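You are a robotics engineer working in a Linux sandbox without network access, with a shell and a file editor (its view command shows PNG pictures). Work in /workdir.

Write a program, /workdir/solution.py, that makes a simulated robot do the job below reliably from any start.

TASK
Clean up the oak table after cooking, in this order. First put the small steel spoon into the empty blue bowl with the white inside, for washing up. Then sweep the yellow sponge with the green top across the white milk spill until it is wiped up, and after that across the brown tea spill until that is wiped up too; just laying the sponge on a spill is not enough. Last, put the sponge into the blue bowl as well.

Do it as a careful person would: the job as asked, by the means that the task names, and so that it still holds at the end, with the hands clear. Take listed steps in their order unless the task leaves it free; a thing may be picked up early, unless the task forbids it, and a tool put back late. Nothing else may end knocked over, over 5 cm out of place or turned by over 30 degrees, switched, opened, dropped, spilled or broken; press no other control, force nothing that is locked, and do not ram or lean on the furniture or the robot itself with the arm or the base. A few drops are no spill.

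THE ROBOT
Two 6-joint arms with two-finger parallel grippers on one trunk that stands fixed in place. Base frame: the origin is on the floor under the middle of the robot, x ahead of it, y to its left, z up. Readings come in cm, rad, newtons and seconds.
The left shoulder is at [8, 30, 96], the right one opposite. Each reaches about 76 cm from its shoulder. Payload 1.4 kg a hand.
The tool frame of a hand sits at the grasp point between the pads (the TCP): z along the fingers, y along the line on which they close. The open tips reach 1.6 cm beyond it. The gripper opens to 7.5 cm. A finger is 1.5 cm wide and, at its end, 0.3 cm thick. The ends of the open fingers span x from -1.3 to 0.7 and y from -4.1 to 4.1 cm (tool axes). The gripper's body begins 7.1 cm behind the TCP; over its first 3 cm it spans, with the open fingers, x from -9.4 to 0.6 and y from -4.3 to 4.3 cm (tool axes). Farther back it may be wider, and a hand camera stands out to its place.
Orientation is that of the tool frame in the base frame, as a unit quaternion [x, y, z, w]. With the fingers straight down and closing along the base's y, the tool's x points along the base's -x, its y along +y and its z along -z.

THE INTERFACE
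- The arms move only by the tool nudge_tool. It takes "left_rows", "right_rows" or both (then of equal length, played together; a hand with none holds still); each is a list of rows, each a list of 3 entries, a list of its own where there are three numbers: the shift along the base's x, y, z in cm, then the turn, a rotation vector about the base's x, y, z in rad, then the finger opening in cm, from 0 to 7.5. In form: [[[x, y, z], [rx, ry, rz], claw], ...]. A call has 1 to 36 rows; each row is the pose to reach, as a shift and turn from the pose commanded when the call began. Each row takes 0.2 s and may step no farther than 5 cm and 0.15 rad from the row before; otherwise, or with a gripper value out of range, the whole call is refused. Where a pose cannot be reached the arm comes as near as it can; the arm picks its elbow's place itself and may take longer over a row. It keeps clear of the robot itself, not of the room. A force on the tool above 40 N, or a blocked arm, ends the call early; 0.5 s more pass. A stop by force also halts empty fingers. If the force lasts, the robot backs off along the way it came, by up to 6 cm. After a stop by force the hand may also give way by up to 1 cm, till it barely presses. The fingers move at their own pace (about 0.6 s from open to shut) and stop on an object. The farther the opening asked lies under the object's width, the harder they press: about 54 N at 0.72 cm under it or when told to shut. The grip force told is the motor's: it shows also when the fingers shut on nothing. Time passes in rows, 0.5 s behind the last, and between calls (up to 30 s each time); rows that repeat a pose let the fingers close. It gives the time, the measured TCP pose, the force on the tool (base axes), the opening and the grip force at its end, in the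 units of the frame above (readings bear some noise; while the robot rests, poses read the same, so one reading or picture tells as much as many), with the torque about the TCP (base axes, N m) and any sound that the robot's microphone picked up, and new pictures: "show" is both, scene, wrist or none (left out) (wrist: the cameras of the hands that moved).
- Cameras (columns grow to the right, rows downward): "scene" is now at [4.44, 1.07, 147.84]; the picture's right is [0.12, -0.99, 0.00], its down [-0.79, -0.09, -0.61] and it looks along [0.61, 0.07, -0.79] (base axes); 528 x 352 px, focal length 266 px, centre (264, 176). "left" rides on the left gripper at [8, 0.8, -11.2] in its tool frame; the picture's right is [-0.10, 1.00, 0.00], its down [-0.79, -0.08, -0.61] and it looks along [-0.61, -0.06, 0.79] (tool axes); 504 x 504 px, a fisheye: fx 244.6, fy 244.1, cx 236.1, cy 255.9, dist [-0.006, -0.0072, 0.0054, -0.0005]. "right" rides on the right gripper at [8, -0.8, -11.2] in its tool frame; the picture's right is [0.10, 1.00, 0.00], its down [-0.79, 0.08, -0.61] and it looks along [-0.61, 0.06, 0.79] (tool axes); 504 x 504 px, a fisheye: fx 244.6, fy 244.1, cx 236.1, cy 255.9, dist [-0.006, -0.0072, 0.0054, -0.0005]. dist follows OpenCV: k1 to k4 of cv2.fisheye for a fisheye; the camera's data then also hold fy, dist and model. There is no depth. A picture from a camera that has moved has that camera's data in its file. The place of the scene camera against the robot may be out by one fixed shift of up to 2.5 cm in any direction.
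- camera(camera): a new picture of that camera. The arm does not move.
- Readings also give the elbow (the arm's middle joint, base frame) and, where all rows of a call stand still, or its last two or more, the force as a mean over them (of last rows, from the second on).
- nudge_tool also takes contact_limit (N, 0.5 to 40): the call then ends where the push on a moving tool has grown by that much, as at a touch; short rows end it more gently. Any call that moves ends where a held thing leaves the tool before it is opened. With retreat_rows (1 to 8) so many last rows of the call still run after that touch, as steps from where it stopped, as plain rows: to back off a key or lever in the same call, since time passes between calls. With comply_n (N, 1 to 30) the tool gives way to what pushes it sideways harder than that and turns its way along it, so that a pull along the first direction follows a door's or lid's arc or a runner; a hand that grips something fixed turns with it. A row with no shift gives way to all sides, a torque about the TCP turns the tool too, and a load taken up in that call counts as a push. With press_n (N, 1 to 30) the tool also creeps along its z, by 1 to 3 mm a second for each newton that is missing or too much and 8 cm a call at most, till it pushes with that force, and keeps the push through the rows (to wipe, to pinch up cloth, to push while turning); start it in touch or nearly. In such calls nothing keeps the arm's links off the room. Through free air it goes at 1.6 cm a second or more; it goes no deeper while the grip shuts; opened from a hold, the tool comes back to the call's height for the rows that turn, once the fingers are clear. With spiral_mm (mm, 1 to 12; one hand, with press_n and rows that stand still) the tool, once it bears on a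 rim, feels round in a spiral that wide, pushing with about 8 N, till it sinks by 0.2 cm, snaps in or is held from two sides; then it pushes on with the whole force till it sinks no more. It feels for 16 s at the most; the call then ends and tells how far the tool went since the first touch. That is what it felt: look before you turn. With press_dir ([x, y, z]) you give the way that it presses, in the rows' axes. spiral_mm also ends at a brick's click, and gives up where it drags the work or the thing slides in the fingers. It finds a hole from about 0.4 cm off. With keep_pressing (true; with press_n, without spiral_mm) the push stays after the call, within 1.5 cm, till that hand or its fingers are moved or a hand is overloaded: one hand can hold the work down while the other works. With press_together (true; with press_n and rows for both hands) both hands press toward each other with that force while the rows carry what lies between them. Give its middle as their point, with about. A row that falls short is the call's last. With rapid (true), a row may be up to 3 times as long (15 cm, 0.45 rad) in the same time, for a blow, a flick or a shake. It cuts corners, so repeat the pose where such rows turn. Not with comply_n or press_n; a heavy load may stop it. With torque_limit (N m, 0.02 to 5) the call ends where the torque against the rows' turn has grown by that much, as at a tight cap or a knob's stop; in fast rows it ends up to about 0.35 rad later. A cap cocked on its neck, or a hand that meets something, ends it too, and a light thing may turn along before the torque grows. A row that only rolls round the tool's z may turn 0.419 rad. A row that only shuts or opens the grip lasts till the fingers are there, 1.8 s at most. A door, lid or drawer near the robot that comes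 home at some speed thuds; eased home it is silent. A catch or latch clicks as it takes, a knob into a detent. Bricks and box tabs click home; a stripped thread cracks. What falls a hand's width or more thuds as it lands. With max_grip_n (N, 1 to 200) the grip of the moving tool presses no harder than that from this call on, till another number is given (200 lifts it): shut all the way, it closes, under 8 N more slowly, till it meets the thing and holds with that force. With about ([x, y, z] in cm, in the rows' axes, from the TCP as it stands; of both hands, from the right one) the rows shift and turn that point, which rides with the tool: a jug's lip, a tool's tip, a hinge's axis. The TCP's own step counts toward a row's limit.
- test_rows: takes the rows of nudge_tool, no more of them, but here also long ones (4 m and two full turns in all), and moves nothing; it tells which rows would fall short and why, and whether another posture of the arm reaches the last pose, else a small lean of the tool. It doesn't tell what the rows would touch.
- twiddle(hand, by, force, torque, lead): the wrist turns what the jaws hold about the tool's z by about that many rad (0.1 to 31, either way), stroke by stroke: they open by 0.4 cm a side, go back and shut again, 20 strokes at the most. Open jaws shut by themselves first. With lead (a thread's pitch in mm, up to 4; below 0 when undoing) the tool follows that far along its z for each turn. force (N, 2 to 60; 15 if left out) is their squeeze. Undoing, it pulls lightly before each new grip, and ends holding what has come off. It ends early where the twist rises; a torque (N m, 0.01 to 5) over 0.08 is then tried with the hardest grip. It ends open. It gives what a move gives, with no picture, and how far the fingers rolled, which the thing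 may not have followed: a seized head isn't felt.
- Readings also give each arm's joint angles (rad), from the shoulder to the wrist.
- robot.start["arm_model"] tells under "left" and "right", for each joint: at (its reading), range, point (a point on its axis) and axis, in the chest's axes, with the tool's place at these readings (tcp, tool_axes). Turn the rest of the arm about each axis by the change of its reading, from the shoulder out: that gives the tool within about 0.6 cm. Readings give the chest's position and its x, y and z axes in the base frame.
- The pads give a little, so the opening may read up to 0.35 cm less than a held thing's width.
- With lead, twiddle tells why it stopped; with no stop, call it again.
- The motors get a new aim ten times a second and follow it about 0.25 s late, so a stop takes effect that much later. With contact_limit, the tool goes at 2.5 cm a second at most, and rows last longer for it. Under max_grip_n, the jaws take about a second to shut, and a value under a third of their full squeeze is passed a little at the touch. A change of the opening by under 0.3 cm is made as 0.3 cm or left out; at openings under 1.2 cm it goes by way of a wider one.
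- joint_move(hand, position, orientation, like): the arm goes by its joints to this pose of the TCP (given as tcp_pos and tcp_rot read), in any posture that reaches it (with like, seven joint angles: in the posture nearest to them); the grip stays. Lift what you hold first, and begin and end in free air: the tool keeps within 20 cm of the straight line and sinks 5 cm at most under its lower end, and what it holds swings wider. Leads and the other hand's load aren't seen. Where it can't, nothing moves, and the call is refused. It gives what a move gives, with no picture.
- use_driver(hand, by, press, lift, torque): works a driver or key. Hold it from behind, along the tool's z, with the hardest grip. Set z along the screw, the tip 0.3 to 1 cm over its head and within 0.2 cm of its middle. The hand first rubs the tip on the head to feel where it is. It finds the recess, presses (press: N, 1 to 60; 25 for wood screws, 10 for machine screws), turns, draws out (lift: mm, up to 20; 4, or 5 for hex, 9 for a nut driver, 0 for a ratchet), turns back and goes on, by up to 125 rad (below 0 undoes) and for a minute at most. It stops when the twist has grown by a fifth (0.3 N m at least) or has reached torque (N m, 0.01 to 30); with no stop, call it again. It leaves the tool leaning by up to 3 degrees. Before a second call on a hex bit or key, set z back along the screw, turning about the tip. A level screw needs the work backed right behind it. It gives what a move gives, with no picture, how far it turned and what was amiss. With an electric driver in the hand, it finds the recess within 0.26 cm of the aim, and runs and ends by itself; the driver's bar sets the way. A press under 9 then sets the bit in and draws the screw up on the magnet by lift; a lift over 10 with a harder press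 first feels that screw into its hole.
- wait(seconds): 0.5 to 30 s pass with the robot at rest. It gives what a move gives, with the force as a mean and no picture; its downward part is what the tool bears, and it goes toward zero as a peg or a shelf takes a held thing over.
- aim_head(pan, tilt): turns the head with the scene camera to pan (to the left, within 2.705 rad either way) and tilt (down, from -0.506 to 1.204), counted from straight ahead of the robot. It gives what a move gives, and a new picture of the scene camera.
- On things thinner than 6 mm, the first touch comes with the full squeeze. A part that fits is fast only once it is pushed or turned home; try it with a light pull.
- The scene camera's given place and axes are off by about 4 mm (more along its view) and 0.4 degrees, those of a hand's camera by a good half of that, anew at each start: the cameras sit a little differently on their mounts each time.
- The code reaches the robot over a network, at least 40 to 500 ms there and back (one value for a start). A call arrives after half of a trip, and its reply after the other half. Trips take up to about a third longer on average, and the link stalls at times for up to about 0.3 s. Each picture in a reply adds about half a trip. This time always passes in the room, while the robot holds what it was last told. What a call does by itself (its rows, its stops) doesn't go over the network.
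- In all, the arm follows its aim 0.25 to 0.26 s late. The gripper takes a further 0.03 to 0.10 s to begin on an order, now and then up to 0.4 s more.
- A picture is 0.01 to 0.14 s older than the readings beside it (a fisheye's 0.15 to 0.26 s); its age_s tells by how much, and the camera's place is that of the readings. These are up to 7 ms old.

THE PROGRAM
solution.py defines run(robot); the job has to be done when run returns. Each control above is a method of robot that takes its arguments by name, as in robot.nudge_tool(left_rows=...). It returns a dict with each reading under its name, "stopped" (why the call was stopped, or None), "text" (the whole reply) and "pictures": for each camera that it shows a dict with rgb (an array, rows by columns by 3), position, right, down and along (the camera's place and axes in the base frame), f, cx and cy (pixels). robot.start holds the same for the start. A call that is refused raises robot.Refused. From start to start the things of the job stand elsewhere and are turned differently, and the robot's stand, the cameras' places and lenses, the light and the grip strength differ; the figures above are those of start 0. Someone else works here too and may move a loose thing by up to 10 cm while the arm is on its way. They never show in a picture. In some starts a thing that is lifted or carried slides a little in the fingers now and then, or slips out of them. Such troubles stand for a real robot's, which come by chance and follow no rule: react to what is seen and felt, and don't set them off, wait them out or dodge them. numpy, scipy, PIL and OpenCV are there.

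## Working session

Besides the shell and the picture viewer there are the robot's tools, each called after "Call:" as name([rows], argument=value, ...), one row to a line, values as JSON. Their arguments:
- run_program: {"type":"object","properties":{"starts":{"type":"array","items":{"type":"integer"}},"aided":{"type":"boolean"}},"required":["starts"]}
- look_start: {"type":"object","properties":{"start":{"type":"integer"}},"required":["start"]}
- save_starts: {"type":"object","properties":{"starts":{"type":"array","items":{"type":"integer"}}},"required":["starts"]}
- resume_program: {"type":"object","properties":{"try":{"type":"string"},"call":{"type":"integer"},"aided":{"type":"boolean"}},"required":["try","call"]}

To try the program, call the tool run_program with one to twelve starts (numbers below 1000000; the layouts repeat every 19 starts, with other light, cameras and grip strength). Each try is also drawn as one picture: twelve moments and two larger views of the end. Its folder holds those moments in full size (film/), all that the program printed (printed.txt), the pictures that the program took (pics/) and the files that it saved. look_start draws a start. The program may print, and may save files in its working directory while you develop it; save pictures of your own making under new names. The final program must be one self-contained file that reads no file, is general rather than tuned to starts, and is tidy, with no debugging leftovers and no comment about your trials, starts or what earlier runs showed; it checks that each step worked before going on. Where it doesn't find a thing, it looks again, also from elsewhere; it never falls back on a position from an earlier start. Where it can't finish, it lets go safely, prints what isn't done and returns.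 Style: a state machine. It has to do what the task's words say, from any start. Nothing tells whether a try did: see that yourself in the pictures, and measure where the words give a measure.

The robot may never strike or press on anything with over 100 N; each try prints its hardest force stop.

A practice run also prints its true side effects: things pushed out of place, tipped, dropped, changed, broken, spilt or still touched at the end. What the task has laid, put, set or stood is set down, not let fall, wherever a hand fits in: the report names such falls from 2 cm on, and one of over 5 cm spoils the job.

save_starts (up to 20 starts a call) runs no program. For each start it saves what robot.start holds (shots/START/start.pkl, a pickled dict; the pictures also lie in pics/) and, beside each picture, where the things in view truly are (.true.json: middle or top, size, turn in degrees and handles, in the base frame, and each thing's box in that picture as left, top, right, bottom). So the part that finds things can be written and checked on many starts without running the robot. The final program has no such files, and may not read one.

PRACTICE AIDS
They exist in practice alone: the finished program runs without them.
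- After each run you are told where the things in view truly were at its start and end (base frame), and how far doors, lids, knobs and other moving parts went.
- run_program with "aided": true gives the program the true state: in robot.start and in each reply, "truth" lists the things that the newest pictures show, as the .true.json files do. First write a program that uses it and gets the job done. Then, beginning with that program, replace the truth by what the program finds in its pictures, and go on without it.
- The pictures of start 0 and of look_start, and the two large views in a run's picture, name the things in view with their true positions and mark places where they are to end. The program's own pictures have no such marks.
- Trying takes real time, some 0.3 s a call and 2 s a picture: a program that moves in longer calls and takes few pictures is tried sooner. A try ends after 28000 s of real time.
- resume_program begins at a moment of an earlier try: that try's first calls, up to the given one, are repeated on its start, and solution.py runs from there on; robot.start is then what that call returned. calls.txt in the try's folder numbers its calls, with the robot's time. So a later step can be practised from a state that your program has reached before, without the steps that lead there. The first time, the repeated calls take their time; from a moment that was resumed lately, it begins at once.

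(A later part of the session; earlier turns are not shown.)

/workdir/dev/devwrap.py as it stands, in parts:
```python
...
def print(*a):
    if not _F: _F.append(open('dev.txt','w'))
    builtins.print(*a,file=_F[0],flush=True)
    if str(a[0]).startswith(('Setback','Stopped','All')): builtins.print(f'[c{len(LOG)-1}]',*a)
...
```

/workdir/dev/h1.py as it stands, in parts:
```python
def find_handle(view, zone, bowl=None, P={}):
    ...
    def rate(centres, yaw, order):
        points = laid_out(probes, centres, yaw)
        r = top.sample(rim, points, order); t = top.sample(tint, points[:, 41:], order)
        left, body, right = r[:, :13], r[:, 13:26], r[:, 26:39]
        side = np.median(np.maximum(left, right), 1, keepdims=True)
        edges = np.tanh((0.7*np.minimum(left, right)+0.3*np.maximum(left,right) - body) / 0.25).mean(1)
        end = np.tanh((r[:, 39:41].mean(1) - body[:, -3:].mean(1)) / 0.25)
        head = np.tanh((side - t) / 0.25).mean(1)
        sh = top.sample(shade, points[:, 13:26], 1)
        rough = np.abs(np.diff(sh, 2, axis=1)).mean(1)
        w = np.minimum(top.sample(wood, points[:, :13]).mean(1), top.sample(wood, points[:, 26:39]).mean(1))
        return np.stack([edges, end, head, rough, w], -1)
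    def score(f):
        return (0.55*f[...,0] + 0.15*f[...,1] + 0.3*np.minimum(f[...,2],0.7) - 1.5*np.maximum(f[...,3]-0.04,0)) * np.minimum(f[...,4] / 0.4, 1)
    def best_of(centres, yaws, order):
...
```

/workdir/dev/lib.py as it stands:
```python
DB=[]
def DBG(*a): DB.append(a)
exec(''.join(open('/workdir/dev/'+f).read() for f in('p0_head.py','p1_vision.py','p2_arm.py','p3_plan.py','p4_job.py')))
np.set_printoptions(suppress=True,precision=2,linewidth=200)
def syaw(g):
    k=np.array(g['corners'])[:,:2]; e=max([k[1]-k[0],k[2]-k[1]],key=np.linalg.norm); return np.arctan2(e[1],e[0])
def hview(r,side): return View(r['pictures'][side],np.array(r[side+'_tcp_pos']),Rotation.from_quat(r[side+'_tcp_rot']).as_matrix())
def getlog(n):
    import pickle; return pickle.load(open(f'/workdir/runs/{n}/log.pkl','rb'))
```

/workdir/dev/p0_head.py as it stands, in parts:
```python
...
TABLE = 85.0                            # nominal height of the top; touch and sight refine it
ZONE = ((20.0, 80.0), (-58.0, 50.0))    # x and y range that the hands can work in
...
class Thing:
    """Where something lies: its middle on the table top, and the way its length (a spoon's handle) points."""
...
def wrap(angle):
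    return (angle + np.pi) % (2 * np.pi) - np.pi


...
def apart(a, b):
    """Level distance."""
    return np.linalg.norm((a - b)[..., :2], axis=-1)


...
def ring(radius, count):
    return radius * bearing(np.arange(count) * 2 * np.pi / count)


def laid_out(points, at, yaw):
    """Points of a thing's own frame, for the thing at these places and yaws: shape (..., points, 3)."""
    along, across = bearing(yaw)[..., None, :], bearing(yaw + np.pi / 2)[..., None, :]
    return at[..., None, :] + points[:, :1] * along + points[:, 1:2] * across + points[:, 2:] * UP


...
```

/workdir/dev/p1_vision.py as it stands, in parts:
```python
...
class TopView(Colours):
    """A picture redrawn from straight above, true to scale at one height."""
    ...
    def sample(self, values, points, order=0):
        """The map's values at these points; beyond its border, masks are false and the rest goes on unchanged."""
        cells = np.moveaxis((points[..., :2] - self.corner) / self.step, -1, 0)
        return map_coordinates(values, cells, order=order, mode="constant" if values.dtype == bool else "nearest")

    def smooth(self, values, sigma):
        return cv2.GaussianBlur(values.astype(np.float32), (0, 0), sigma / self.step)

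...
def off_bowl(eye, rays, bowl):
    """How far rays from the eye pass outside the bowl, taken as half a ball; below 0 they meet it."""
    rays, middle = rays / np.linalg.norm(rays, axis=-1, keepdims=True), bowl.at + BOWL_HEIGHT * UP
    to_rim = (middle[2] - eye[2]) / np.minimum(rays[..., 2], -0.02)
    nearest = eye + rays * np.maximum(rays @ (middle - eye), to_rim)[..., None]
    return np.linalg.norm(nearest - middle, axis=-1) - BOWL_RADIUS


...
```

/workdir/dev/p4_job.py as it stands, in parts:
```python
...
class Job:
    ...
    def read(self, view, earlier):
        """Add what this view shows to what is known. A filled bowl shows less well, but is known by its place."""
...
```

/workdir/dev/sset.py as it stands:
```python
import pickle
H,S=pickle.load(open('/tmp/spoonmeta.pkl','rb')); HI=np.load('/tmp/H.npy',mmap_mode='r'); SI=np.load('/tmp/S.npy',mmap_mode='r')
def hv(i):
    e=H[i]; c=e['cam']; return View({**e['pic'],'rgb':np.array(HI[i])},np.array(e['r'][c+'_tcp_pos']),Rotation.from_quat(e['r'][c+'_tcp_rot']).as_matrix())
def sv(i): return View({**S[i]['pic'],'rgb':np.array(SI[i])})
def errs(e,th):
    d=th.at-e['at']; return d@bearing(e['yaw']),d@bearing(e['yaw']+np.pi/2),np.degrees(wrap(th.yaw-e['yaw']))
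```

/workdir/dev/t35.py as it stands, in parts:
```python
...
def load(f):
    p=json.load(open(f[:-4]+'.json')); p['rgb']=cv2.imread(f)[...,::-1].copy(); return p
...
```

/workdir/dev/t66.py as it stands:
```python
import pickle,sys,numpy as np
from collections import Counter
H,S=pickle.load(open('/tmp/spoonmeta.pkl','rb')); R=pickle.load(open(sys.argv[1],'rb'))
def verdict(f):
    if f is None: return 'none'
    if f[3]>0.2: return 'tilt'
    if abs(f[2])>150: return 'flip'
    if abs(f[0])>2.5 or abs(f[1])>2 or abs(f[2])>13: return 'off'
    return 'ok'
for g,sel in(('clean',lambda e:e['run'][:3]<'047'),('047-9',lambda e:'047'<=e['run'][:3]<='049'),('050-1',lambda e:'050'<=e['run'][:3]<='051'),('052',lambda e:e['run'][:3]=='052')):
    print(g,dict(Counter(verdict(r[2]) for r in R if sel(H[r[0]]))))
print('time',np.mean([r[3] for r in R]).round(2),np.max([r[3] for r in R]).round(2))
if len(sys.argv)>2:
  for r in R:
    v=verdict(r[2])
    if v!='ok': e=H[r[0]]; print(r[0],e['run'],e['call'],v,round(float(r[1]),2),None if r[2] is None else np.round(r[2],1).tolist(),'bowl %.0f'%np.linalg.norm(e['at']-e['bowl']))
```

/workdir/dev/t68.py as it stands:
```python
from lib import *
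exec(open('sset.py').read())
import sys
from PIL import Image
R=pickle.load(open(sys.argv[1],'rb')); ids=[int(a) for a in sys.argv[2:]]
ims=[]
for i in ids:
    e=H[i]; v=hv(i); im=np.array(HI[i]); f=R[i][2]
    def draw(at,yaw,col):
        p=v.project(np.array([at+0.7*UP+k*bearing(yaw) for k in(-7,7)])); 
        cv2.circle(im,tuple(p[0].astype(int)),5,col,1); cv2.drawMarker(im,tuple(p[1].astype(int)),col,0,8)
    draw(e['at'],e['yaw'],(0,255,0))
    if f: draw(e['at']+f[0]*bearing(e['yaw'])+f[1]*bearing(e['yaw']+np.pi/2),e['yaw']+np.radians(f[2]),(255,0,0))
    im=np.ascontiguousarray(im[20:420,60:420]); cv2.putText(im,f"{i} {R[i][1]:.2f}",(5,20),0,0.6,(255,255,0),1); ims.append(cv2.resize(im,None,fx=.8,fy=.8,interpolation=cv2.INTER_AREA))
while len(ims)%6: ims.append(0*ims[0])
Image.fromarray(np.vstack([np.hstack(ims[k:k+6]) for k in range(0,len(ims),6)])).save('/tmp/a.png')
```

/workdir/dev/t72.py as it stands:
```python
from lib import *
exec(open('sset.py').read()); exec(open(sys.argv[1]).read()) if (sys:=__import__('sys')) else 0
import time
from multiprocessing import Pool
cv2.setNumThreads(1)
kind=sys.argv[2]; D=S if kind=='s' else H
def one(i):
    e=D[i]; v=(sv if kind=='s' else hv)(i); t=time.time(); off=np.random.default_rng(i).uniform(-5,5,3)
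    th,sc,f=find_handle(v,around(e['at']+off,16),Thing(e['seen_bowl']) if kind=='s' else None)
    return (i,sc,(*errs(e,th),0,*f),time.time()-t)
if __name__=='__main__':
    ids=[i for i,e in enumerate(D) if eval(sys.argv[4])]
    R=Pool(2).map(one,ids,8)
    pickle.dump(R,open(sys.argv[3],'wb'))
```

```bash
cd /workdir/dev; export OMP_NUM_THREADS=1 OPENBLAS_NUM_THREADS=1; python3 - <<'EOF'
s=open('h1.py').read()
s=s.replace("        return np.stack([edges, end, head, rough, w], -1)","""        lies = top.sample(wood, laid_out(ring(5.0, 12) - [4.75, 0, 0], centres, yaw)).mean(1)
        return np.stack([edges, end, head, rough, w, lies], -1)""").replace("np.minimum(f[...,4] / 0.4, 1)","np.minimum(f[...,4] / 0.4, 1) * np.minimum(0.6 + f[...,5], 1)")
open('h1.py','w').write(s)
EOF
time python3 t72.py h1.py h /tmp/rh.pkl "e['run']>='047' and (i%2==0 or e['run']>'050') or i%6==0";  python3 t66.py /tmp/rh.pkl 1 | cut -c1-130
```

```text
clean {'ok': 53, 'off': 9, 'flip': 2}
047-9 {'ok': 106, 'off': 12, 'flip': 3}
050-1 {'ok': 275, 'off': 30, 'flip': 7}
052 {'ok': 226, 'off': 27, 'flip': 7}
time 0.62 1.8
42 010_start52 9 off 0.78 [15.6, 5.6, 77.4, 0.0, 0.8, 0.9, 0.9, 0.0, 0.5, 0.5] bowl 39
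108 018_start72 5 off 0.86 [-3.4, 1.5, -0.8, 0.0, 0.9, 0.9, 1.0, 0.0, 0.8, 0.8] bowl 27
114 018_start74 10 off 0.79 [5.7, 1.2, -6.7, 0.0, 0.9, 0.7, 0.8, 0.0, 1.0, 0.8] bowl 27
126 019_start74 32 off 0.7 [7.5, 2.7, 15.3, 0.0, 0.7, 0.8, 0.8, 0.0, 0.5, 0.8] bowl 27
138 020_start74 8 flip 0.84 [10.2, 0.6, 167.3, 0.0, 0.9, 0.9, 0.7, 0.0, 1.0, 0.6] bowl 27
174 024_start62 16 off 0.55 [-2.2, -2.7, 148.6, 0.0, 0.5, 0.9, 0.5, 0.1, 0.4, 0.8] bowl 15
306 039_start207 4 off 0.63 [-11.2, 9.8, 85.2, 0.0, 0.6, 0.9, 1.0, 0.0, 0.4, 0.4] bowl 8
312 039_start207 31 off 0.35 [-3.3, 5.3, -118.8, 0.0, 0.1, 0.9, 0.6, 0.1, 0.5, 1.0] bowl 8
318 041_start207 8 off 0.61 [1.6, 17.2, 133.2, 0.0, 0.6, 1.0, 0.6, 0.0, 0.4, 0.7] bowl 8
324 042_start207 13 off 0.41 [11.9, 4.6, 44.2, 0.0, 0.2, 0.4, 0.7, 0.0, 1.0, 0.5] bowl 8
336 043_start207 16 flip 0.87 [7.7, -0.5, -166.8, 0.0, 0.9, 1.0, 0.7, 0.0, 0.5, 0.9] bowl 8
406 048_start74 6 off 0.85 [2.5, 1.3, -4.7, 0.0, 0.9, 1.0, 0.9, 0.0, 1.0, 0.9] bowl 19
434 049_start100 50 flip 0.8 [2.8, 1.3, -179.0, 0.0, 0.9, 1.0, 0.7, 0.1, 1.0, 0.8] bowl 24
440 049_start100 97 flip 0.81 [3.0, 1.6, -176.1, 0.0, 0.9, 1.0, 0.7, 0.1, 1.0, 0.7] bowl 24
520 049_start209 108 off 0.74 [-2.6, -0.3, -1.4, 0.0, 0.7, 0.9, 0.7, 0.0, 1.0, 0.9] bowl 14
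546 049_start74 18 off 0.86 [3.4, 0.8, -4.7, 0.0, 1.0, 0.8, 0.9, 0.0, 1.0, 0.9] bowl 23
578 049_start85 22 off 0.83 [-3.6, 0.1, 4.6, 0.0, 0.9, 0.9, 1.0, 0.0, 0.7, 0.8] bowl 28
580 049_start85 30 flip 0.82 [5.2, 0.6, -173.4, 0.0, 0.9, 0.9, 0.9, 0.0, 0.4, 0.4] bowl 28
582 049_start85 38 off 0.82 [-4.2, -0.1, 4.6, 0.0, 0.9, 0.9, 1.0, 0.0, 0.8, 0.9] bowl 28
584 049_start85 48 off 0.84 [-2.8, 0.7, -9.4, 0.0, 0.9, 0.9, 0.9, 0.0, 0.6, 0.8] bowl 28
586 049_start85 56 off 0.79 [-4.1, -0.0, 5.6, 0.0, 0.8, 0.8, 1.0, 0.0, 0.8, 0.8] bowl 28
588 049_start85 66 off 0.86 [-2.6, 0.4, -7.4, 0.0, 0.9, 0.9, 1.0, 0.0, 0.5, 0.7] bowl 28
590 049_start85 74 off 0.84 [-4.0, 0.4, -5.4, 0.0, 0.9, 0.9, 1.0, 0.0, 0.7, 0.7] bowl 28
596 049_start91 61 off 0.86 [-4.2, 0.1, 7.5, 0.0, 0.9, 1.0, 0.9, 0.0, 1.0, 0.9] bowl 24
604 049_start91 137 off 0.88 [-2.0, 2.9, -6.1, 0.0, 1.0, 1.0, 0.9, 0.0, 1.0, 0.7] bowl 24
608 049_start91 186 off 0.88 [-2.3, 2.5, -0.1, 0.0, 1.0, 1.0, 1.0, 0.0, 1.0, 0.9] bowl 24
631 050_start209 26 off 0.75 [-3.3, -0.6, -3.3, 0.0, 0.8, 1.0, 0.6, 0.0, 1.0, 0.7] bowl 33
632 050_start209 28 off 0.72 [-2.9, -0.5, -5.3, 0.0, 0.8, 1.0, 0.5, 0.0, 1.0, 0.4] bowl 33
633 050_start209 32 off 0.72 [-2.6, -0.4, -6.3, 0.0, 0.8, 0.9, 0.5, 0.0, 1.0, 0.4] bowl 33
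636 050_start209 53 off 0.72 [-2.6, -0.5, -3.3, 0.0, 0.7, 0.9, 0.7, 0.0, 1.0, 0.5] bowl 33
637 050_start209 55 off 0.77 [-2.8, -0.5, -9.3, 0.0, 0.8, 0.9, 0.7, 0.0, 1.0, 0.5] bowl 33
638 050_start209 58 off 0.76 [-2.5, -0.3, -10.3, 0.0, 0.8, 0.9, 0.6, 0.0, 1.0, 0.4] bowl 33
647 050_start209 99 off 0.48 [0.2, -6.7, -76.3, 0.0, 0.3, 0.7, 0.9, 0.0, 0.5, 0.6] bowl 34
648 050_start209 102 off 0.78 [-2.8, -0.3, -6.3, 0.0, 0.8, 0.9, 0.8, 0.0, 1.0, 0.4] bowl 34
653 050_start210 26 off 0.82 [-1.0, 6.2, 14.1, 0.0, 0.9, 1.0, 0.8, 0.0, 1.0, 0.8] bowl 22
654 050_start210 29 off 0.81 [-3.0, 0.8, -4.4, 0.0, 0.8, 1.0, 0.8, 0.0, 0.9, 0.4] bowl 21
655 050_start210 32 off 0.85 [3.8, -2.0, 9.6, 0.0, 0.9, 0.9, 0.9, 0.0, 1.0, 0.8] bowl 21
656 050_start210 34 off 0.83 [4.2, -2.5, 12.6, 0.0, 0.9, 0.9, 0.8, 0.0, 0.7, 0.8] bowl 21
657 050_start210 37 off 0.81 [4.1, -3.4, 16.6, 0.0, 0.9, 0.8, 0.7, 0.0, 0.5, 0.4] bowl 21
663 050_start210 68 off 0.85 [3.3, -2.3, 8.0, 0.0, 0.9, 0.9, 0.9, 0.0, 1.0, 0.8] bowl 21
664 050_start210 70 off 0.87 [4.0, -1.4, 5.0, 0.0, 0.9, 1.0, 0.9, 0.0, 1.0, 0.8] bowl 21
665 050_start210 74 off 0.88 [4.7, -1.5, 4.0, 0.0, 1.0, 0.9, 0.9, 0.0, 1.0, 0.7] bowl 21
668 050_start210 95 off 0.89 [3.1, -1.0, -3.0, 0.0, 1.0, 1.0, 0.9, 0.0, 1.0, 0.8] bowl 21
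669 050_start210 98 off 0.89 [3.6, -0.8, -4.0, 0.0, 1.0, 1.0, 0.9, 0.0, 1.0, 0.8] bowl 21
670 050_start210 102 off 0.89 [3.7, -0.8, -7.0, 0.0, 1.0, 1.0, 0.8, 0.0, 1.0, 0.7] bowl 21
699 050_start213 9 off 0.84 [-6.1, -0.4, -0.9, 0.0, 0.9, 1.0, 0.7, 0.0, 1.0, 0.6] bowl 23
739 050_start214 75 off 0.82 [5.6, 8.9, 120.7, 0.0, 0.9, 0.9, 0.9, 0.0, 0.5, 0.6] bowl 31
764 050_start215 105 off 0.84 [-2.8, 0.7, -9.5, 0.0, 0.9, 0.9, 0.8, 0.0, 1.0, 0.4] bowl 32
775 050_start216 30 off 0.78 [-2.7, 0.0, -2.1, 0.0, 0.8, 0.8, 0.7, 0.0, 1.0, 0.4] bowl 16
776 050_start216 32 off 0.78 [-3.0, 0.1, -3.1, 0.0, 0.8, 0.8, 0.7, 0.0, 1.0, 0.4] bowl 16
777 050_start216 35 off 0.68 [-2.7, 0.8, -7.1, 0.0, 0.8, 0.7, 0.6, 0.0, 0.9, 0.3] bowl 16
783 050_start216 64 flip 0.65 [4.3, 0.2, -178.8, 0.0, 0.8, 1.0, 0.2, 0.0, 1.0, 0.9] bowl 16
784 050_start216 66 off 0.8 [-3.0, 0.9, -6.8, 0.0, 0.8, 0.8, 0.7, 0.0, 0.8, 0.4] bowl 16
837 050_start219 106 off 0.85 [5.4, 9.6, 133.8, 0.0, 0.9, 0.9, 0.9, 0.0, 0.5, 0.7] bowl 27
871 050_start221 31 off 0.66 [13.2, 6.9, -74.4, 0.0, 0.8, 0.8, 0.9, 0.1, 0.4, 0.5] bowl 22
872 050_start221 33 off 0.63 [1.3, -2.1, 4.6, 0.0, 0.6, 0.7, 0.7, 0.0, 0.9, 0.8] bowl 22
895 050_start222 34 flip 0.78 [6.4, -0.6, 165.8, 0.0, 0.9, 0.7, 0.8, 0.0, 0.8, 0.4] bowl 19
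897 050_start222 40 flip 0.78 [5.5, 0.2, 175.8, 0.0, 0.8, 0.7, 0.8, 0.0, 1.0, 0.4] bowl 19
913 050_start222 123 flip 0.81 [5.7, -0.1, 177.4, 0.0, 0.8, 1.0, 0.8, 0.0, 1.0, 0.7] bowl 19
925 051_start223 68 flip 0.64 [-8.2, 2.3, -178.7, 0.0, 0.6, 1.0, 0.8, 0.1, 0.5, 0.5] bowl 13
926 051_start223 71 flip 0.61 [-7.7, -0.1, 150.3, 0.0, 0.6, 1.0, 0.8, 0.1, 0.7, 0.5] bowl 13
930 051_start223 83 off 0.67 [-7.4, -1.2, 136.3, 0.0, 0.6, 1.0, 0.8, 0.1, 0.5, 0.8] bowl 13
931 051_start223 87 flip 0.68 [-9.1, 2.1, 173.3, 0.0, 0.6, 0.9, 0.7, 0.0, 0.5, 0.5] bowl 13
940 052_start209 25 off 0.75 [-2.5, -1.1, -3.6, 0.0, 0.8, 0.9, 0.8, 0.0, 1.0, 0.8] bowl 20
943 052_start209 34 off 0.81 [2.0, -2.2, 5.4, 0.0, 0.9, 0.9, 0.8, 0.0, 1.0, 0.8] bowl 20
948 052_start209 63 off 0.83 [-2.9, 0.3, -9.0, 0.0, 0.9, 1.0, 0.7, 0.0, 1.0, 0.7] bowl 18
949 052_start209 65 off 0.83 [-2.5, 0.1, -10.0, 0.0, 0.9, 1.0, 0.7, 0.0, 1.0, 0.5] bowl 18
950 052_start209 68 off 0.84 [-2.5, 0.0, -10.0, 0.0, 0.9, 1.0, 0.7, 0.0, 1.0, 0.4] bowl 18
952 052_start209 73 off 0.8 [-3.5, 0.5, -9.0, 0.0, 0.9, 1.0, 0.6, 0.0, 1.0, 0.4] bowl 18
953 052_start209 77 off 0.72 [-3.6, 0.6, -9.0, 0.0, 0.9, 0.9, 0.5, 0.0, 1.0, 0.3] bowl 18
955 052_start209 86 off 0.84 [-2.7, 0.1, -10.0, 0.0, 0.9, 1.0, 0.7, 0.0, 1.0, 0.4] bowl 18
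956 052_start209 103 flip 0.52 [1.0, 1.1, -178.7, 0.0, 0.6, 1.0, 0.3, 0.1, 0.8, 0.9] bowl 13
961 052_start209 117 off 0.58 [-2.9, -0.6, -99.7, 0.0, 0.4, 0.9, 0.8, 0.0, 0.5, 0.4] bowl 13
991 052_start214 38 off 0.82 [-2.9, -1.1, -0.0, 0.0, 0.9, 0.9, 0.8, 0.0, 1.0, 0.6] bowl 27
992 052_start214 40 off 0.82 [-2.8, -0.8, -1.0, 0.0, 0.9, 0.9, 0.8, 0.0, 1.0, 0.5] bowl 27
993 052_start214 44 off 0.79 [-2.8, -0.6, -0.0, 0.0, 0.8, 0.9, 0.8, 0.0, 1.0, 0.5] bowl 27
1004 052_start214 112 off 0.68 [-1.1, 2.1, -9.3, 0.0, 0.6, 0.9, 0.8, 0.0, 0.5, 0.4] bowl 16
1048 052_start216 67 off 0.59 [-4.7, 1.2, 91.7, 0.0, 0.5, 0.8, 0.8, 0.0, 0.5, 0.6] bowl 14
1068 052_start218 69 flip 0.69 [1.8, 0.0, 171.2, 0.0, 0.8, 0.4, 0.7, 0.1, 0.8, 0.9] bowl 20
1085 052_start220 29 flip 0.67 [-3.4, 6.7, 167.7, 0.0, 0.7, 0.9, 0.9, 0.1, 0.6, 0.6] bowl 24
1086 052_start220 32 flip 0.71 [-3.2, 6.6, 164.7, 0.0, 0.7, 0.9, 0.9, 0.1, 0.7, 0.7] bowl 24
1092 052_start220 67 flip 0.81 [-9.1, -0.0, -161.4, 0.0, 0.9, 0.8, 0.8, 0.0, 0.4, 0.6] bowl 17
1099 052_start220 91 flip 0.83 [-8.7, 0.1, -162.4, 0.0, 0.9, 0.8, 0.9, 0.0, 0.5, 0.5] bowl 17
1123 052_start222 86 off 0.76 [11.6, -1.3, 87.5, 0.0, 0.8, 0.9, 0.8, 0.0, 0.4, 0.4] bowl 21
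1134 052_start224 34 off 0.84 [-2.5, 2.0, -4.3, 0.0, 0.9, 0.9, 0.8, 0.0, 0.8, 0.8] bowl 28
1137 052_start224 42 off 0.78 [2.8, 0.5, -5.3, 0.0, 0.8, 0.7, 0.8, 0.0, 0.8, 0.9] bowl 28
1164 052_start226 6 off 0.86 [2.9, 1.1, -4.7, 0.0, 0.9, 1.0, 0.9, 0.0, 1.0, 0.9] bowl 19
1167 052_start226 19 off 0.88 [2.7, 0.3, -0.4, 0.0, 1.0, 1.0, 1.0, 0.0, 1.0, 0.9] bowl 21
1168 052_start226 23 off 0.88 [3.0, 0.5, -2.4, 0.0, 1.0, 1.0, 0.9, 0.0, 1.0, 0.9] bowl 21
1169 052_start226 26 off 0.88 [2.6, 0.8, -1.4, 0.0, 1.0, 1.0, 1.0, 0.0, 1.0, 0.9] bowl 21
1170 052_start226 29 off 0.88 [2.7, 0.2, 0.6, 0.0, 1.0, 1.0, 1.0, 0.0, 1.0, 0.9] bowl 21
1171 052_start226 32 off 0.88 [2.8, 0.4, 0.6, 0.0, 1.0, 1.0, 1.0, 0.0, 1.0, 0.9] bowl 21
1172 052_start226 36 off 0.87 [3.7, -0.4, 4.6, 0.0, 1.0, 0.9, 1.0, 0.0, 1.0, 0.8] bowl 21
1173 052_start226 39 off 0.87 [3.8, -0.8, 6.6, 0.0, 0.9, 0.9, 0.9, 0.0, 1.0, 0.8] bowl 21
1174 052_start227 6 off 0.85 [1.7, 3.2, 0.3, 0.0, 0.9, 0.9, 0.9, 0.0, 1.0, 0.6] bowl 46
1192 052_start227 99 off 0.83 [1.7, 2.2, 3.0, 0.0, 0.9, 0.9, 0.9, 0.0, 1.0, 0.4] bowl 49
1194 052_start227 104 flip 0.85 [5.5, 2.0, -172.0, 0.0, 0.9, 1.0, 0.7, 0.0, 0.8, 0.7] bowl 49
real	4m26.294s
user	8m34.126s
sys	0m10.188s
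```

```bash
cd /workdir/dev; sed -i 's/^R=pickle.load(open(sys.argv\[1\],.rb.));/R={r[0]:r for r in pickle.load(open(sys.argv[1],"rb"))};/' t68.py; python3 t68.py /tmp/rh.pkl 42 138 174 434 580 647 653 657 699 739 783 837 871 895 913 925 930 956 961 1048 1068 1085 1092 1194
```

```text
(no output)
```

View /tmp/a.png

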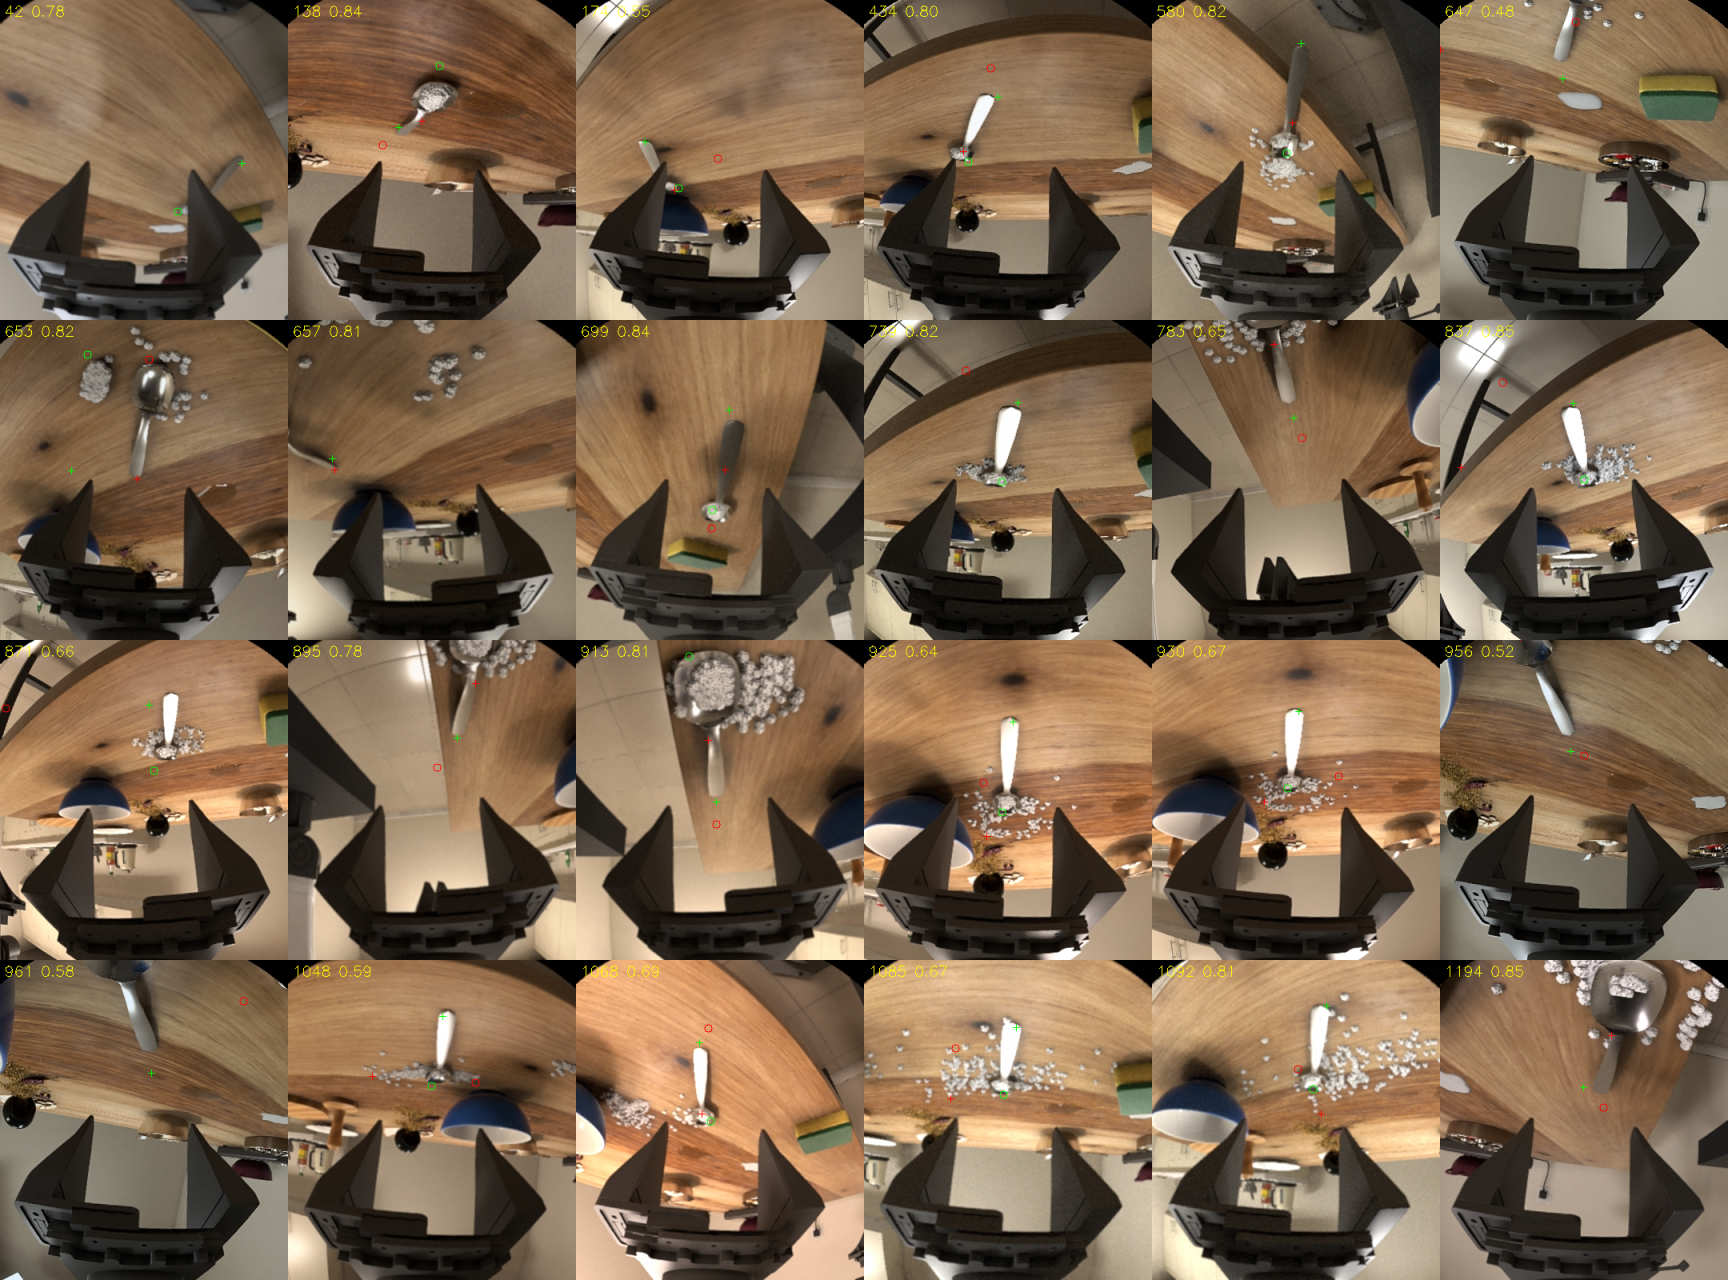

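```bash
cd /workdir/dev; export OMP_NUM_THREADS=1 OPENBLAS_NUM_THREADS=1; cat > t74.py <<'EOF'
# candidate features for scene views
from lib import *
exec(open('sset.py').read())
import time,sys
from multiprocessing import Pool
cv2.setNumThreads(1)
def line(a,b,n,y=0): return np.stack([np.linspace(a,b,n),np.full(n,y),np.zeros(n)],-1)
def maps(view,zone,bowl):
    top = TopView(view, TABLE + 0.5, zone, 0.2)
    tint = top.smooth(np.minimum(top.tint, 0.6), 0.15)
    shade = top.smooth(top.white, 0.15)
    dark = top.smooth(top.white, 0.3) < np.median(top.white) - 0.5
    tint[off_bowl(view.position, top.points - view.position, bowl) < 0.5] = 0.6
    rim = np.where(dark, 0.6, tint)
    wood = top.smooth(top.wood(), 0.3) > 0.4
    def rate(centres,yaw,order,full=True):
        at=lambda v,p,o=order: top.sample(v,laid_out(p,centres,yaw),o)
        left,body,right=(at(rim,line(0.5,6.5,13,y)) for y in(-1.5,0,1.5))
        lo=np.tanh((np.minimum(left,right)-body)/0.25).mean(1); hi=np.tanh((np.maximum(left,right)-body)/0.25).mean(1)
        side=np.median(np.maximum(left,right),1,keepdims=True)
        end=np.tanh((at(rim,line(7.8,8.4,2)).mean(1)-body[:,-3:].mean(1))/0.25)
        head=np.tanh((side-at(tint,np.vstack([line(-6,-3.5,3,y) for y in(-.9,0,.9)])))/0.25).mean(1)
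        w=np.minimum(*(at(wood,line(0.5,6.5,13,y),0).mean(1) for y in(-1.5,1.5)))
        if not full: return np.stack([lo,hi,end,head,w],-1)
        clear=at(wood,np.vstack([line(8.5,11,3,y) for y in(-.9,0,.9)]),0).mean(1)
        neck=np.tanh((side-at(tint,line(-2.5,0,4)))/0.25).mean(1)
        sh=at(shade,line(0.5,6.5,13),1); rough=np.abs(np.diff(sh,2,axis=1)).mean(1); r1=np.abs(np.diff(sh,1,axis=1)).mean(1)
        tr=np.abs(np.diff(at(tint,line(0.5,6.5,13),1),axis=1)).mean(1)
        lies=at(wood,ring(5.0,12)-[4.75,0,0],0).mean(1)
        far=np.minimum(*(at(wood,line(2.5,7.5,6,y),0).mean(1) for y in(-3,3)))
        headw=at(wood,np.vstack([line(-6,-3.5,3,y) for y in(-.9,0,.9)]),0).mean(1)
        return np.stack([lo,hi,end,head,w,clear,neck,rough,r1,tr,lies,far,headw,body.mean(1)],-1)
    return top,tint,rate
NAMES='lo hi end head w clear neck rough r1 tr lies far headw body'.split()
def one(i):
    e=S[i]; v=sv(i); top,tint,rate=maps(v,ZONE,Thing(e['seen_bowl']))
    greyer = top.smooth(tint, 2.5) - tint > 0.03
    centres = top.points[::2, ::2][greyer[::2, ::2]]; yaws=np.radians(np.arange(0,360,6))
    f=np.array([rate(centres,y,0,False) for y in yaws]); s=(0.4*f[...,0]+0.15*f[...,1]+0.15*f[...,2]+0.3*np.minimum(f[...,3],.7))*np.minimum(f[...,4]/0.3,1)
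    out=[]; nudges = np.stack(np.meshgrid(np.arange(-4, 5) * 0.2, np.arange(-3, 4) * 0.1, [0.0]), -1).reshape(-1, 3)
    for k in range(14):
        a,b=np.unravel_index(s.argmax(),s.shape); c,y=centres[b],yaws[a]
        s[(np.abs(wrap(yaws-y))<0.4)[:,None]&(apart(centres,c)<3)]=-1
        cs=laid_out(nudges,c,y); ys=y+np.radians(np.arange(-4,5,2))
        F=np.array([rate(cs,yy,1) for yy in ys]).reshape(-1,len(NAMES))
        E=np.array([errs(e,Thing(cc-(e['seen_bowl']-e['bowl']),yy)) for yy in ys for cc in cs])
        out.append((F.astype(np.float32),E.astype(np.float32)))
    return i,np.array([o[0] for o in out]),np.array([o[1] for o in out])
if __name__=='__main__':
    ids=[i for i,e in enumerate(S) if e['run']>='047' or i%3==0]
    R=Pool(2).map(one,ids,4); pickle.dump(R,open('/tmp/cand_s.pkl','wb'))
EOF
time python3 t74.py
```

```text
real	5m53.510s
user	11m32.542s
sys	0m2.852s
```

```bash
cd /workdir/dev; cat > t75.py <<'EOF'
import pickle,numpy as np,sys
np.set_printoptions(suppress=True,precision=2,linewidth=200)
H,S=pickle.load(open('/tmp/spoonmeta.pkl','rb')); R=pickle.load(open('/tmp/cand_s.pkl','rb'))
N='lo hi end head w clear neck rough r1 tr lies far headw body'.split()
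F=np.array([r[1] for r in R]); E=np.array([r[2] for r in R]); ids=np.array([r[0] for r in R])
ok=np.array([np.linalg.norm(S[i]['at']-S[i]['bowl'])>10.5 for i in ids]); F,E,ids=F[ok],E[ok],ids[ok]
good=(np.abs(E[...,0])<2.5)&(np.abs(E[...,1])<1.5)&(np.abs(E[...,2])<12)
away=(np.hypot(E[...,0],E[...,1])>8)
flip=(np.abs(E[...,2])>150)&~away
def ev(f,show=True):
    s=f(**{n:F[...,k] for k,n in enumerate(N)}); n=len(s); s=s.reshape(n,-1)
    g,a,fl=(np.where(m.reshape(n,-1),s,-1).max(1) for m in(good,away,flip)); other=np.where(~good.reshape(n,-1),s,-1).max(1)
    b=s.argmax(1); e=E.reshape(n,-1,3)[np.arange(n),b]
    print('n',n,'wrong',(g<other).sum(),'flip',(g<fl).sum(),'true pct 2,5,10,50',np.percentile(g,[2,5,10,50]),'away 50,90,97,100',np.percentile(a,[50,90,97,100]),'margin flip',np.percentile(g-fl,[3,10,50]))
    w=g>=other; print('  err mean',e[w].mean(0),'sd',e[w].std(0))
    if show:
        for k in np.where((g<other)|(g<0.55)|(a>0.6))[0]: print('  ',ids[k],S[ids[k]]['run'],f'{g[k]:.2f} {fl[k]:.2f} {a[k]:.2f}',e[k])
    return s
if __name__=='__main__':
    s=ev(lambda lo,hi,end,head,w,rough,lies,**k:(0.39*lo+0.16*hi+0.15*end+0.3*np.minimum(head,.7)-1.5*np.maximum(rough-.04,0))*np.minimum(w/.4,1)*np.minimum(.6+lies,1),False)
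    n=len(s); Ff=F.reshape(n,-1,len(N)); print('      ',N)
    for name,m in(('good',good),('away',away),('flip',flip)):
        b=np.where(m.reshape(n,-1),s,-1).argmax(1); X=Ff[np.arange(n),b]; sc=s[np.arange(n),b]
        if name!='good': X=X[sc>np.percentile(sc,75)]
        print(name); print(np.percentile(X,[3,15,50,85,97],axis=0))
EOF
python3 t75.py
```

```text
n 306 wrong 18 flip 10 true pct 2,5,10,50 [0.56 0.68 0.77 0.82] away 50,90,97,100 [0.65 0.69 0.72 0.78] margin flip [-0.01  0.13  0.27]
  err mean [-0.07  0.22 -0.99] sd [0.47 0.61 3.65]
       ['lo', 'hi', 'end', 'head', 'w', 'clear', 'neck', 'rough', 'r1', 'tr', 'lies', 'far', 'headw', 'body']
good
[[0.63 0.8  0.5  0.7  0.62 0.11 0.66 0.01 0.02 0.   0.5  0.33 0.   0.02]
 [0.78 0.86 0.85 0.74 1.   1.   0.78 0.02 0.02 0.01 0.67 1.   0.   0.03]
 [0.86 0.89 0.9  0.85 1.   1.   0.87 0.03 0.04 0.01 0.83 1.   0.11 0.05]
 [0.89 0.93 0.94 0.91 1.   1.   0.93 0.04 0.05 0.01 0.92 1.   0.33 0.09]
 [0.93 0.95 0.96 0.95 1.   1.   0.96 0.06 0.08 0.02 0.92 1.   0.54 0.13]]
away
[[0.48 0.69 0.61 0.39 0.38 0.   0.37 0.01 0.01 0.01 0.42 0.   0.   0.09]
 [0.52 0.79 0.71 0.57 0.38 0.   0.49 0.01 0.02 0.01 0.42 0.   0.   0.11]
 [0.65 0.87 0.81 0.83 0.46 0.   0.86 0.03 0.04 0.01 0.5  0.   0.33 0.19]
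 [0.85 0.94 0.93 0.9  0.46 0.51 0.91 0.07 0.13 0.04 0.75 0.   1.   0.28]
 [0.9  0.96 0.94 0.94 0.54 0.78 0.93 0.1  0.15 0.04 0.83 0.12 1.   0.36]]
flip
[[ 0.56  0.78  0.2   0.37  0.46  0.22 -0.21  0.02  0.03  0.01  0.44  0.    0.    0.04]
 [ 0.63  0.82  0.44  0.57  0.54  0.33  0.54  0.03  0.04  0.01  0.58  0.07  0.11  0.06]
 [ 0.74  0.88  0.72  0.7   0.92  0.89  0.87  0.05  0.07  0.02  0.83  1.    0.56  0.09]
 [ 0.84  0.92  0.92  0.83  1.    1.    0.91  0.08  0.12  0.03  0.92  1.    1.    0.13]
 [ 0.9   0.96  0.93  0.89  1.    1.    0.96  0.1   0.13  0.04  0.92  1.    1.    0.17]]
```

```bash
cd /workdir/dev; cat > t76.py <<'EOF'
from t75 import *
from scipy.optimize import minimize
from scipy.special import logsumexp
n=len(F); Ff=F.reshape(n,-1,len(N)).astype(np.float64); G=good.reshape(n,-1); B=(away|flip|(np.abs(E[...,2])>25)).reshape(n,-1)
def fit(names):
    X=Ff[...,[N.index(k) for k in names]]; keep=G.any(1); X,g,b=X[keep],G[keep],B[keep]
    def loss(w):
        s=X@w[:-1]+w[-1]; sg=np.where(g,s,-1e3); sb=np.where(b,s,-1e3); ig=sg.argmax(1); ib=sb.argmax(1); r=np.arange(len(s))
        a,c=sg[r,ig],sb[r,ib]; p,q=1/(1+np.exp(a)),1/(1+np.exp(-c))
        L=np.logaddexp(0,-a).mean()+np.logaddexp(0,c).mean()+2e-4*(w[:-1]**2*X.std((0,1))**2*10).sum()
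        gr=np.r_[(-p@X[r,ig]+q@X[r,ib])/len(s)+4e-3*w[:-1]*X.std((0,1))**2,(q-p).mean()]
        return L,gr
    w0=np.array([{'lo':5,'head':3,'w':3,'end':2}.get(k,0) for k in names]+[-9.])
    r=minimize(loss,w0,jac=True,method='L-BFGS-B'); print(dict(zip(names,r.x.round(1).tolist())),r.x[-1].round(1),round(r.fun,3)); return r.x
for names in(N,'lo end head w clear rough lies'.split(),'lo end head w r1 headw'.split(),'lo end w r1 headw neck lies'.split(),'lo end w rough headw body'.split(),'lo end w r1 headw body lies'.split()):
    w=fit(names); ev(lambda **k:(sum(k[a]*b for a,b in zip(names,w))+w[-1])/20+0.6,False)
EOF
python3 t76.py
```

```text
{'lo': 6.1, 'hi': 8.5, 'end': 1.0, 'head': 8.8, 'w': 3.0, 'clear': -0.0, 'neck': 1.4, 'rough': -15.9, 'r1': -9.8, 'tr': -24.5, 'lies': 7.1, 'far': 2.2, 'headw': -4.4, 'body': -20.5} -26.2 0.184
n 306 wrong 10 flip 3 true pct 2,5,10,50 [0.56 0.65 0.72 0.86] away 50,90,97,100 [0.38 0.46 0.49 0.55] margin flip [0.23 0.34 0.56]
  err mean [-0.23  0.23 -0.56] sd [0.54 0.56 3.14]
{'lo': 9.8, 'end': 1.7, 'head': 10.6, 'w': 4.4, 'clear': 2.2, 'rough': -29.1, 'lies': 3.9} -24.4 0.341
n 306 wrong 12 flip 5 true pct 2,5,10,50 [0.35 0.63 0.67 0.78] away 50,90,97,100 [0.43 0.48 0.52 0.6 ] margin flip [0.11 0.25 0.47]
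  err mean [-0.22  0.22 -0.75] sd [0.53 0.56 3.15]
{'lo': 10.0, 'end': 1.3, 'head': 7.3, 'w': 6.3, 'r1': -27.2, 'headw': -1.8} -18.2 0.394
n 306 wrong 10 flip 8 true pct 2,5,10,50 [0.31 0.58 0.67 0.77] away 50,90,97,100 [0.41 0.54 0.59 0.63] margin flip [0.06 0.24 0.45]
  err mean [-0.21  0.23 -0.66] sd [0.48 0.55 2.76]
{'lo': 8.4, 'end': 1.7, 'w': 5.3, 'r1': -33.0, 'headw': -6.4, 'neck': 6.6, 'lies': 6.8} -20.0 0.312
n 306 wrong 9 flip 4 true pct 2,5,10,50 [0.4  0.62 0.67 0.8 ] away 50,90,97,100 [0.41 0.49 0.51 0.53] margin flip [0.17 0.25 0.44]
  err mean [-0.17  0.24 -0.61] sd [0.52 0.57 3.13]
{'lo': 7.2, 'end': 2.0, 'w': 6.2, 'rough': -32.1, 'headw': -5.9, 'body': -14.1} -9.2 0.446
n 306 wrong 12 flip 9 true pct 2,5,10,50 [0.36 0.56 0.66 0.76] away 50,90,97,100 [0.44 0.52 0.59 0.63] margin flip [0.02 0.22 0.33]
  err mean [-0.23  0.23 -0.67] sd [0.5  0.55 3.01]
{'lo': 6.5, 'end': 1.9, 'w': 4.6, 'r1': -34.6, 'headw': -8.0, 'body': -12.2, 'lies': 7.1} -11.5 0.322
n 306 wrong 11 flip 6 true pct 2,5,10,50 [0.43 0.59 0.65 0.81] away 50,90,97,100 [0.41 0.5  0.53 0.57] margin flip [0.12 0.25 0.4 ]
  err mean [-0.21  0.24 -0.72] sd [0.5  0.57 3.28]
```

```bash
cd /workdir/dev; cat > t77.py <<'EOF'
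from t75 import *
ev(lambda lo,hi,end,head,w,r1,lies,headw,neck,**k:0.3*lo+0.1*end+0.2*head+0.2*w+0.2*lies-1.2*r1-0.1*headw,True)
ev(lambda lo,hi,end,head,w,r1,lies,headw,neck,**k:0.3*lo+0.1*end+0.25*head+0.15*w+0.2*lies-1.0*r1,False)
ev(lambda lo,hi,end,head,w,rough,lies,headw,neck,**k:0.3*lo+0.1*end+0.25*head+0.15*w+0.2*lies-1.0*rough,False)
ev(lambda lo,hi,end,head,w,r1,lies,headw,neck,**k:0.15*(lo+hi)+0.1*end+0.3*head+0.15*w+0.15*lies-1.0*r1,False)
ev(lambda lo,hi,end,head,w,r1,lies,headw,neck,body,**k:0.3*lo+0.1*end+0.3*head+0.15*w+0.15*lies-1.0*r1-0.5*body,False)
EOF
python3 t77.py
```

```text
n 306 wrong 11 flip 3 true pct 2,5,10,50 [0.53 0.7  0.76 0.84] away 50,90,97,100 [0.57 0.61 0.63 0.7 ] margin flip [0.12 0.18 0.31]
  err mean [-0.19  0.23 -0.69] sd [0.49 0.56 3.15]
   45 018_start60 0.81 -1.00 0.63 [ 1.13  0.97 -2.87]
   78 021_start60 0.84 0.40 0.62 [0.89 0.46 1.63]
   90 024_start60 0.81 0.49 0.64 [ 1.    0.98 -2.87]
   93 024_start60 0.81 0.50 0.61 [ 0.82  0.84 -2.87]
   108 025_start60 0.81 0.48 0.65 [ 0.94  0.98 -2.87]
   144 034_start202 0.87 0.48 0.61 [-0.65  0.11  0.57]
   171 037_start227 0.83 0.68 0.63 [-0.25 -0.68  1.77]
   183 037_start232 0.88 0.64 0.60 [-0.26  0.66 -0.54]
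   228 044_start240 0.86 -1.00 0.60 [-0.48 -0.15  0.57]
   237 044_start245 0.85 0.40 0.61 [0.08 0.02 3.13]
   243 047_start112 0.48 0.40 0.58 [11.42  0.4   6.29]
   244 047_start112 0.47 0.44 0.57 [11.3   0.64  4.29]
   245 047_start112 0.53 0.47 0.58 [11.14  0.32  6.29]
   246 047_start112 0.50 0.43 0.56 [12.42  0.72  4.29]
   247 047_start112 0.52 0.43 0.58 [11.31  0.44  6.29]
   263 048_start85 0.87 0.62 0.63 [-0.48  1.19 -2.44]
   275 049_start100 0.86 0.51 0.60 [-0.87 -0.02 -0.46]
   279 049_start105 0.83 0.37 0.62 [-1.23  0.12 -1.43]
   282 049_start105 0.81 -1.00 0.62 [-0.85  0.03 -3.42]
   291 049_start232 0.85 0.60 0.61 [ 0.09  0.61 -2.  ]
   297 049_start75 0.78 0.56 0.61 [-0.64 -0.97  3.31]
   300 049_start85 0.88 0.64 0.61 [-0.51  1.21 -2.44]
   302 049_start85 0.69 0.56 0.60 [-0.41  0.78 -1.36]
   303 049_start85 0.70 0.56 0.61 [-1.09  1.04 -5.36]
   332 050_start213 0.85 0.65 0.61 [-0.2   0.85 -0.91]
   333 050_start213 0.87 -1.00 0.62 [ 0.1   1.08 -4.54]
   334 050_start213 0.88 -1.00 0.60 [ 0.04  0.92 -2.54]
   338 050_start213 0.85 0.53 0.61 [ 0.2   0.67 -5.16]
   367 050_start219 0.86 0.51 0.62 [-0.94 -0.07  0.61]
   368 050_start219 0.84 -1.00 0.62 [-0.25 -0.33  4.61]
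   370 050_start219 0.83 -1.00 0.61 [ 0.11 -0.51  4.61]
   371 050_start219 0.82 -1.00 0.62 [-0.11 -0.41  2.61]
   373 050_start219 0.83 -1.00 0.60 [-0.91 -0.15  1.76]
   375 050_start220 0.85 0.53 0.62 [-0.52  0.1   0.  ]
   377 050_start220 0.82 0.56 0.64 [-0.32  0.52 -0.29]
   381 050_start221 0.86 -1.00 0.60 [-0.94  0.06  0.57]
   386 050_start221 0.80 -1.00 0.60 [-0.86  0.09  2.61]
   388 050_start222 0.84 0.65 0.63 [ 0.36  0.95 -8.54]
   391 050_start222 0.86 0.56 0.62 [ 0.13  0.68 -2.  ]
   396 051_start223 0.77 -1.00 0.60 [-0.54  0.84 -5.43]
   397 051_start223 0.79 -1.00 0.60 [-0.08  0.67 -5.43]
   398 051_start223 0.84 0.42 0.60 [-0.96  0.26 -0.69]
   399 051_start223 0.83 0.42 0.64 [-0.84  0.26 -0.69]
   401 051_start223 0.75 0.55 0.60 [-0.57 -0.81  2.82]
   419 052_start214 0.86 0.53 0.54 [ 0.29  1.56 -7.74]
   421 052_start214 -1.00 0.59 0.57 [ -5.27  -0.81 154.69]
   422 052_start214 -1.00 0.50 0.58 [ 70.47   4.25 -29.31]
   446 052_start220 0.70 0.52 0.65 [-0.41  0.32 -0.29]
   447 052_start220 0.81 0.56 0.69 [-0.88 -0.18  0.61]
   448 052_start220 0.75 0.53 0.70 [-0.79 -0.29  2.61]
   449 052_start220 0.77 -1.00 0.63 [-1.12 -0.26  2.61]
   450 052_start220 0.78 -1.00 0.63 [-0.6  -0.33  6.61]
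   452 052_start222 0.76 -1.00 0.63 [-0.35  1.32 -5.96]
   454 052_start222 0.88 0.65 0.63 [-0.44  0.67 -3.46]
   456 052_start222 0.85 0.62 0.62 [-0.57  0.1  -0.82]
   460 052_start224 0.83 0.64 0.57 [ 0.06  1.73 -4.29]
   468 052_start226 0.87 0.38 0.60 [ 0.46 -0.14  2.29]
   469 052_start226 0.88 0.61 0.61 [ 0.65 -0.01  2.57]
   471 052_start226 0.56 0.62 0.56 [  0.01  -0.83 178.5 ]
   473 052_start227 0.79 0.62 0.62 [-0.36 -0.63  3.31]
   474 052_start227 0.82 -1.00 0.62 [-0.37 -1.05  7.5 ]
   475 052_start227 0.83 0.58 0.63 [-0.59 -0.71  5.5 ]
   476 052_start227 0.81 0.60 0.62 [-0.94 -1.05  9.64]
   477 052_start227 0.82 0.61 0.60 [-0.84 -1.27 13.64]
   478 052_start227 0.81 0.54 0.64 [-0.67 -0.82  4.04]
n 306 wrong 10 flip 3 true pct 2,5,10,50 [0.6  0.72 0.77 0.85] away 50,90,97,100 [0.64 0.68 0.72 0.74] margin flip [0.06 0.12 0.26]
  err mean [-0.2   0.23 -0.81] sd [0.47 0.58 3.24]
n 306 wrong 13 flip 2 true pct 2,5,10,50 [0.59 0.74 0.78 0.85] away 50,90,97,100 [0.64 0.68 0.71 0.73] margin flip [0.05 0.12 0.25]
  err mean [-0.19  0.21 -0.66] sd [0.51 0.57 3.33]
n 306 wrong 15 flip 4 true pct 2,5,10,50 [0.65 0.76 0.78 0.85] away 50,90,97,100 [0.73 0.76 0.77 0.8 ] margin flip [0.07 0.13 0.28]
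  err mean [-0.19  0.23 -0.69] sd [0.48 0.57 3.2 ]
n 306 wrong 10 flip 3 true pct 2,5,10,50 [0.58 0.68 0.74 0.82] away 50,90,97,100 [0.56 0.58 0.6  0.61] margin flip [0.06 0.15 0.3 ]
  err mean [-0.23  0.22 -0.72] sd [0.47 0.57 3.17]
```

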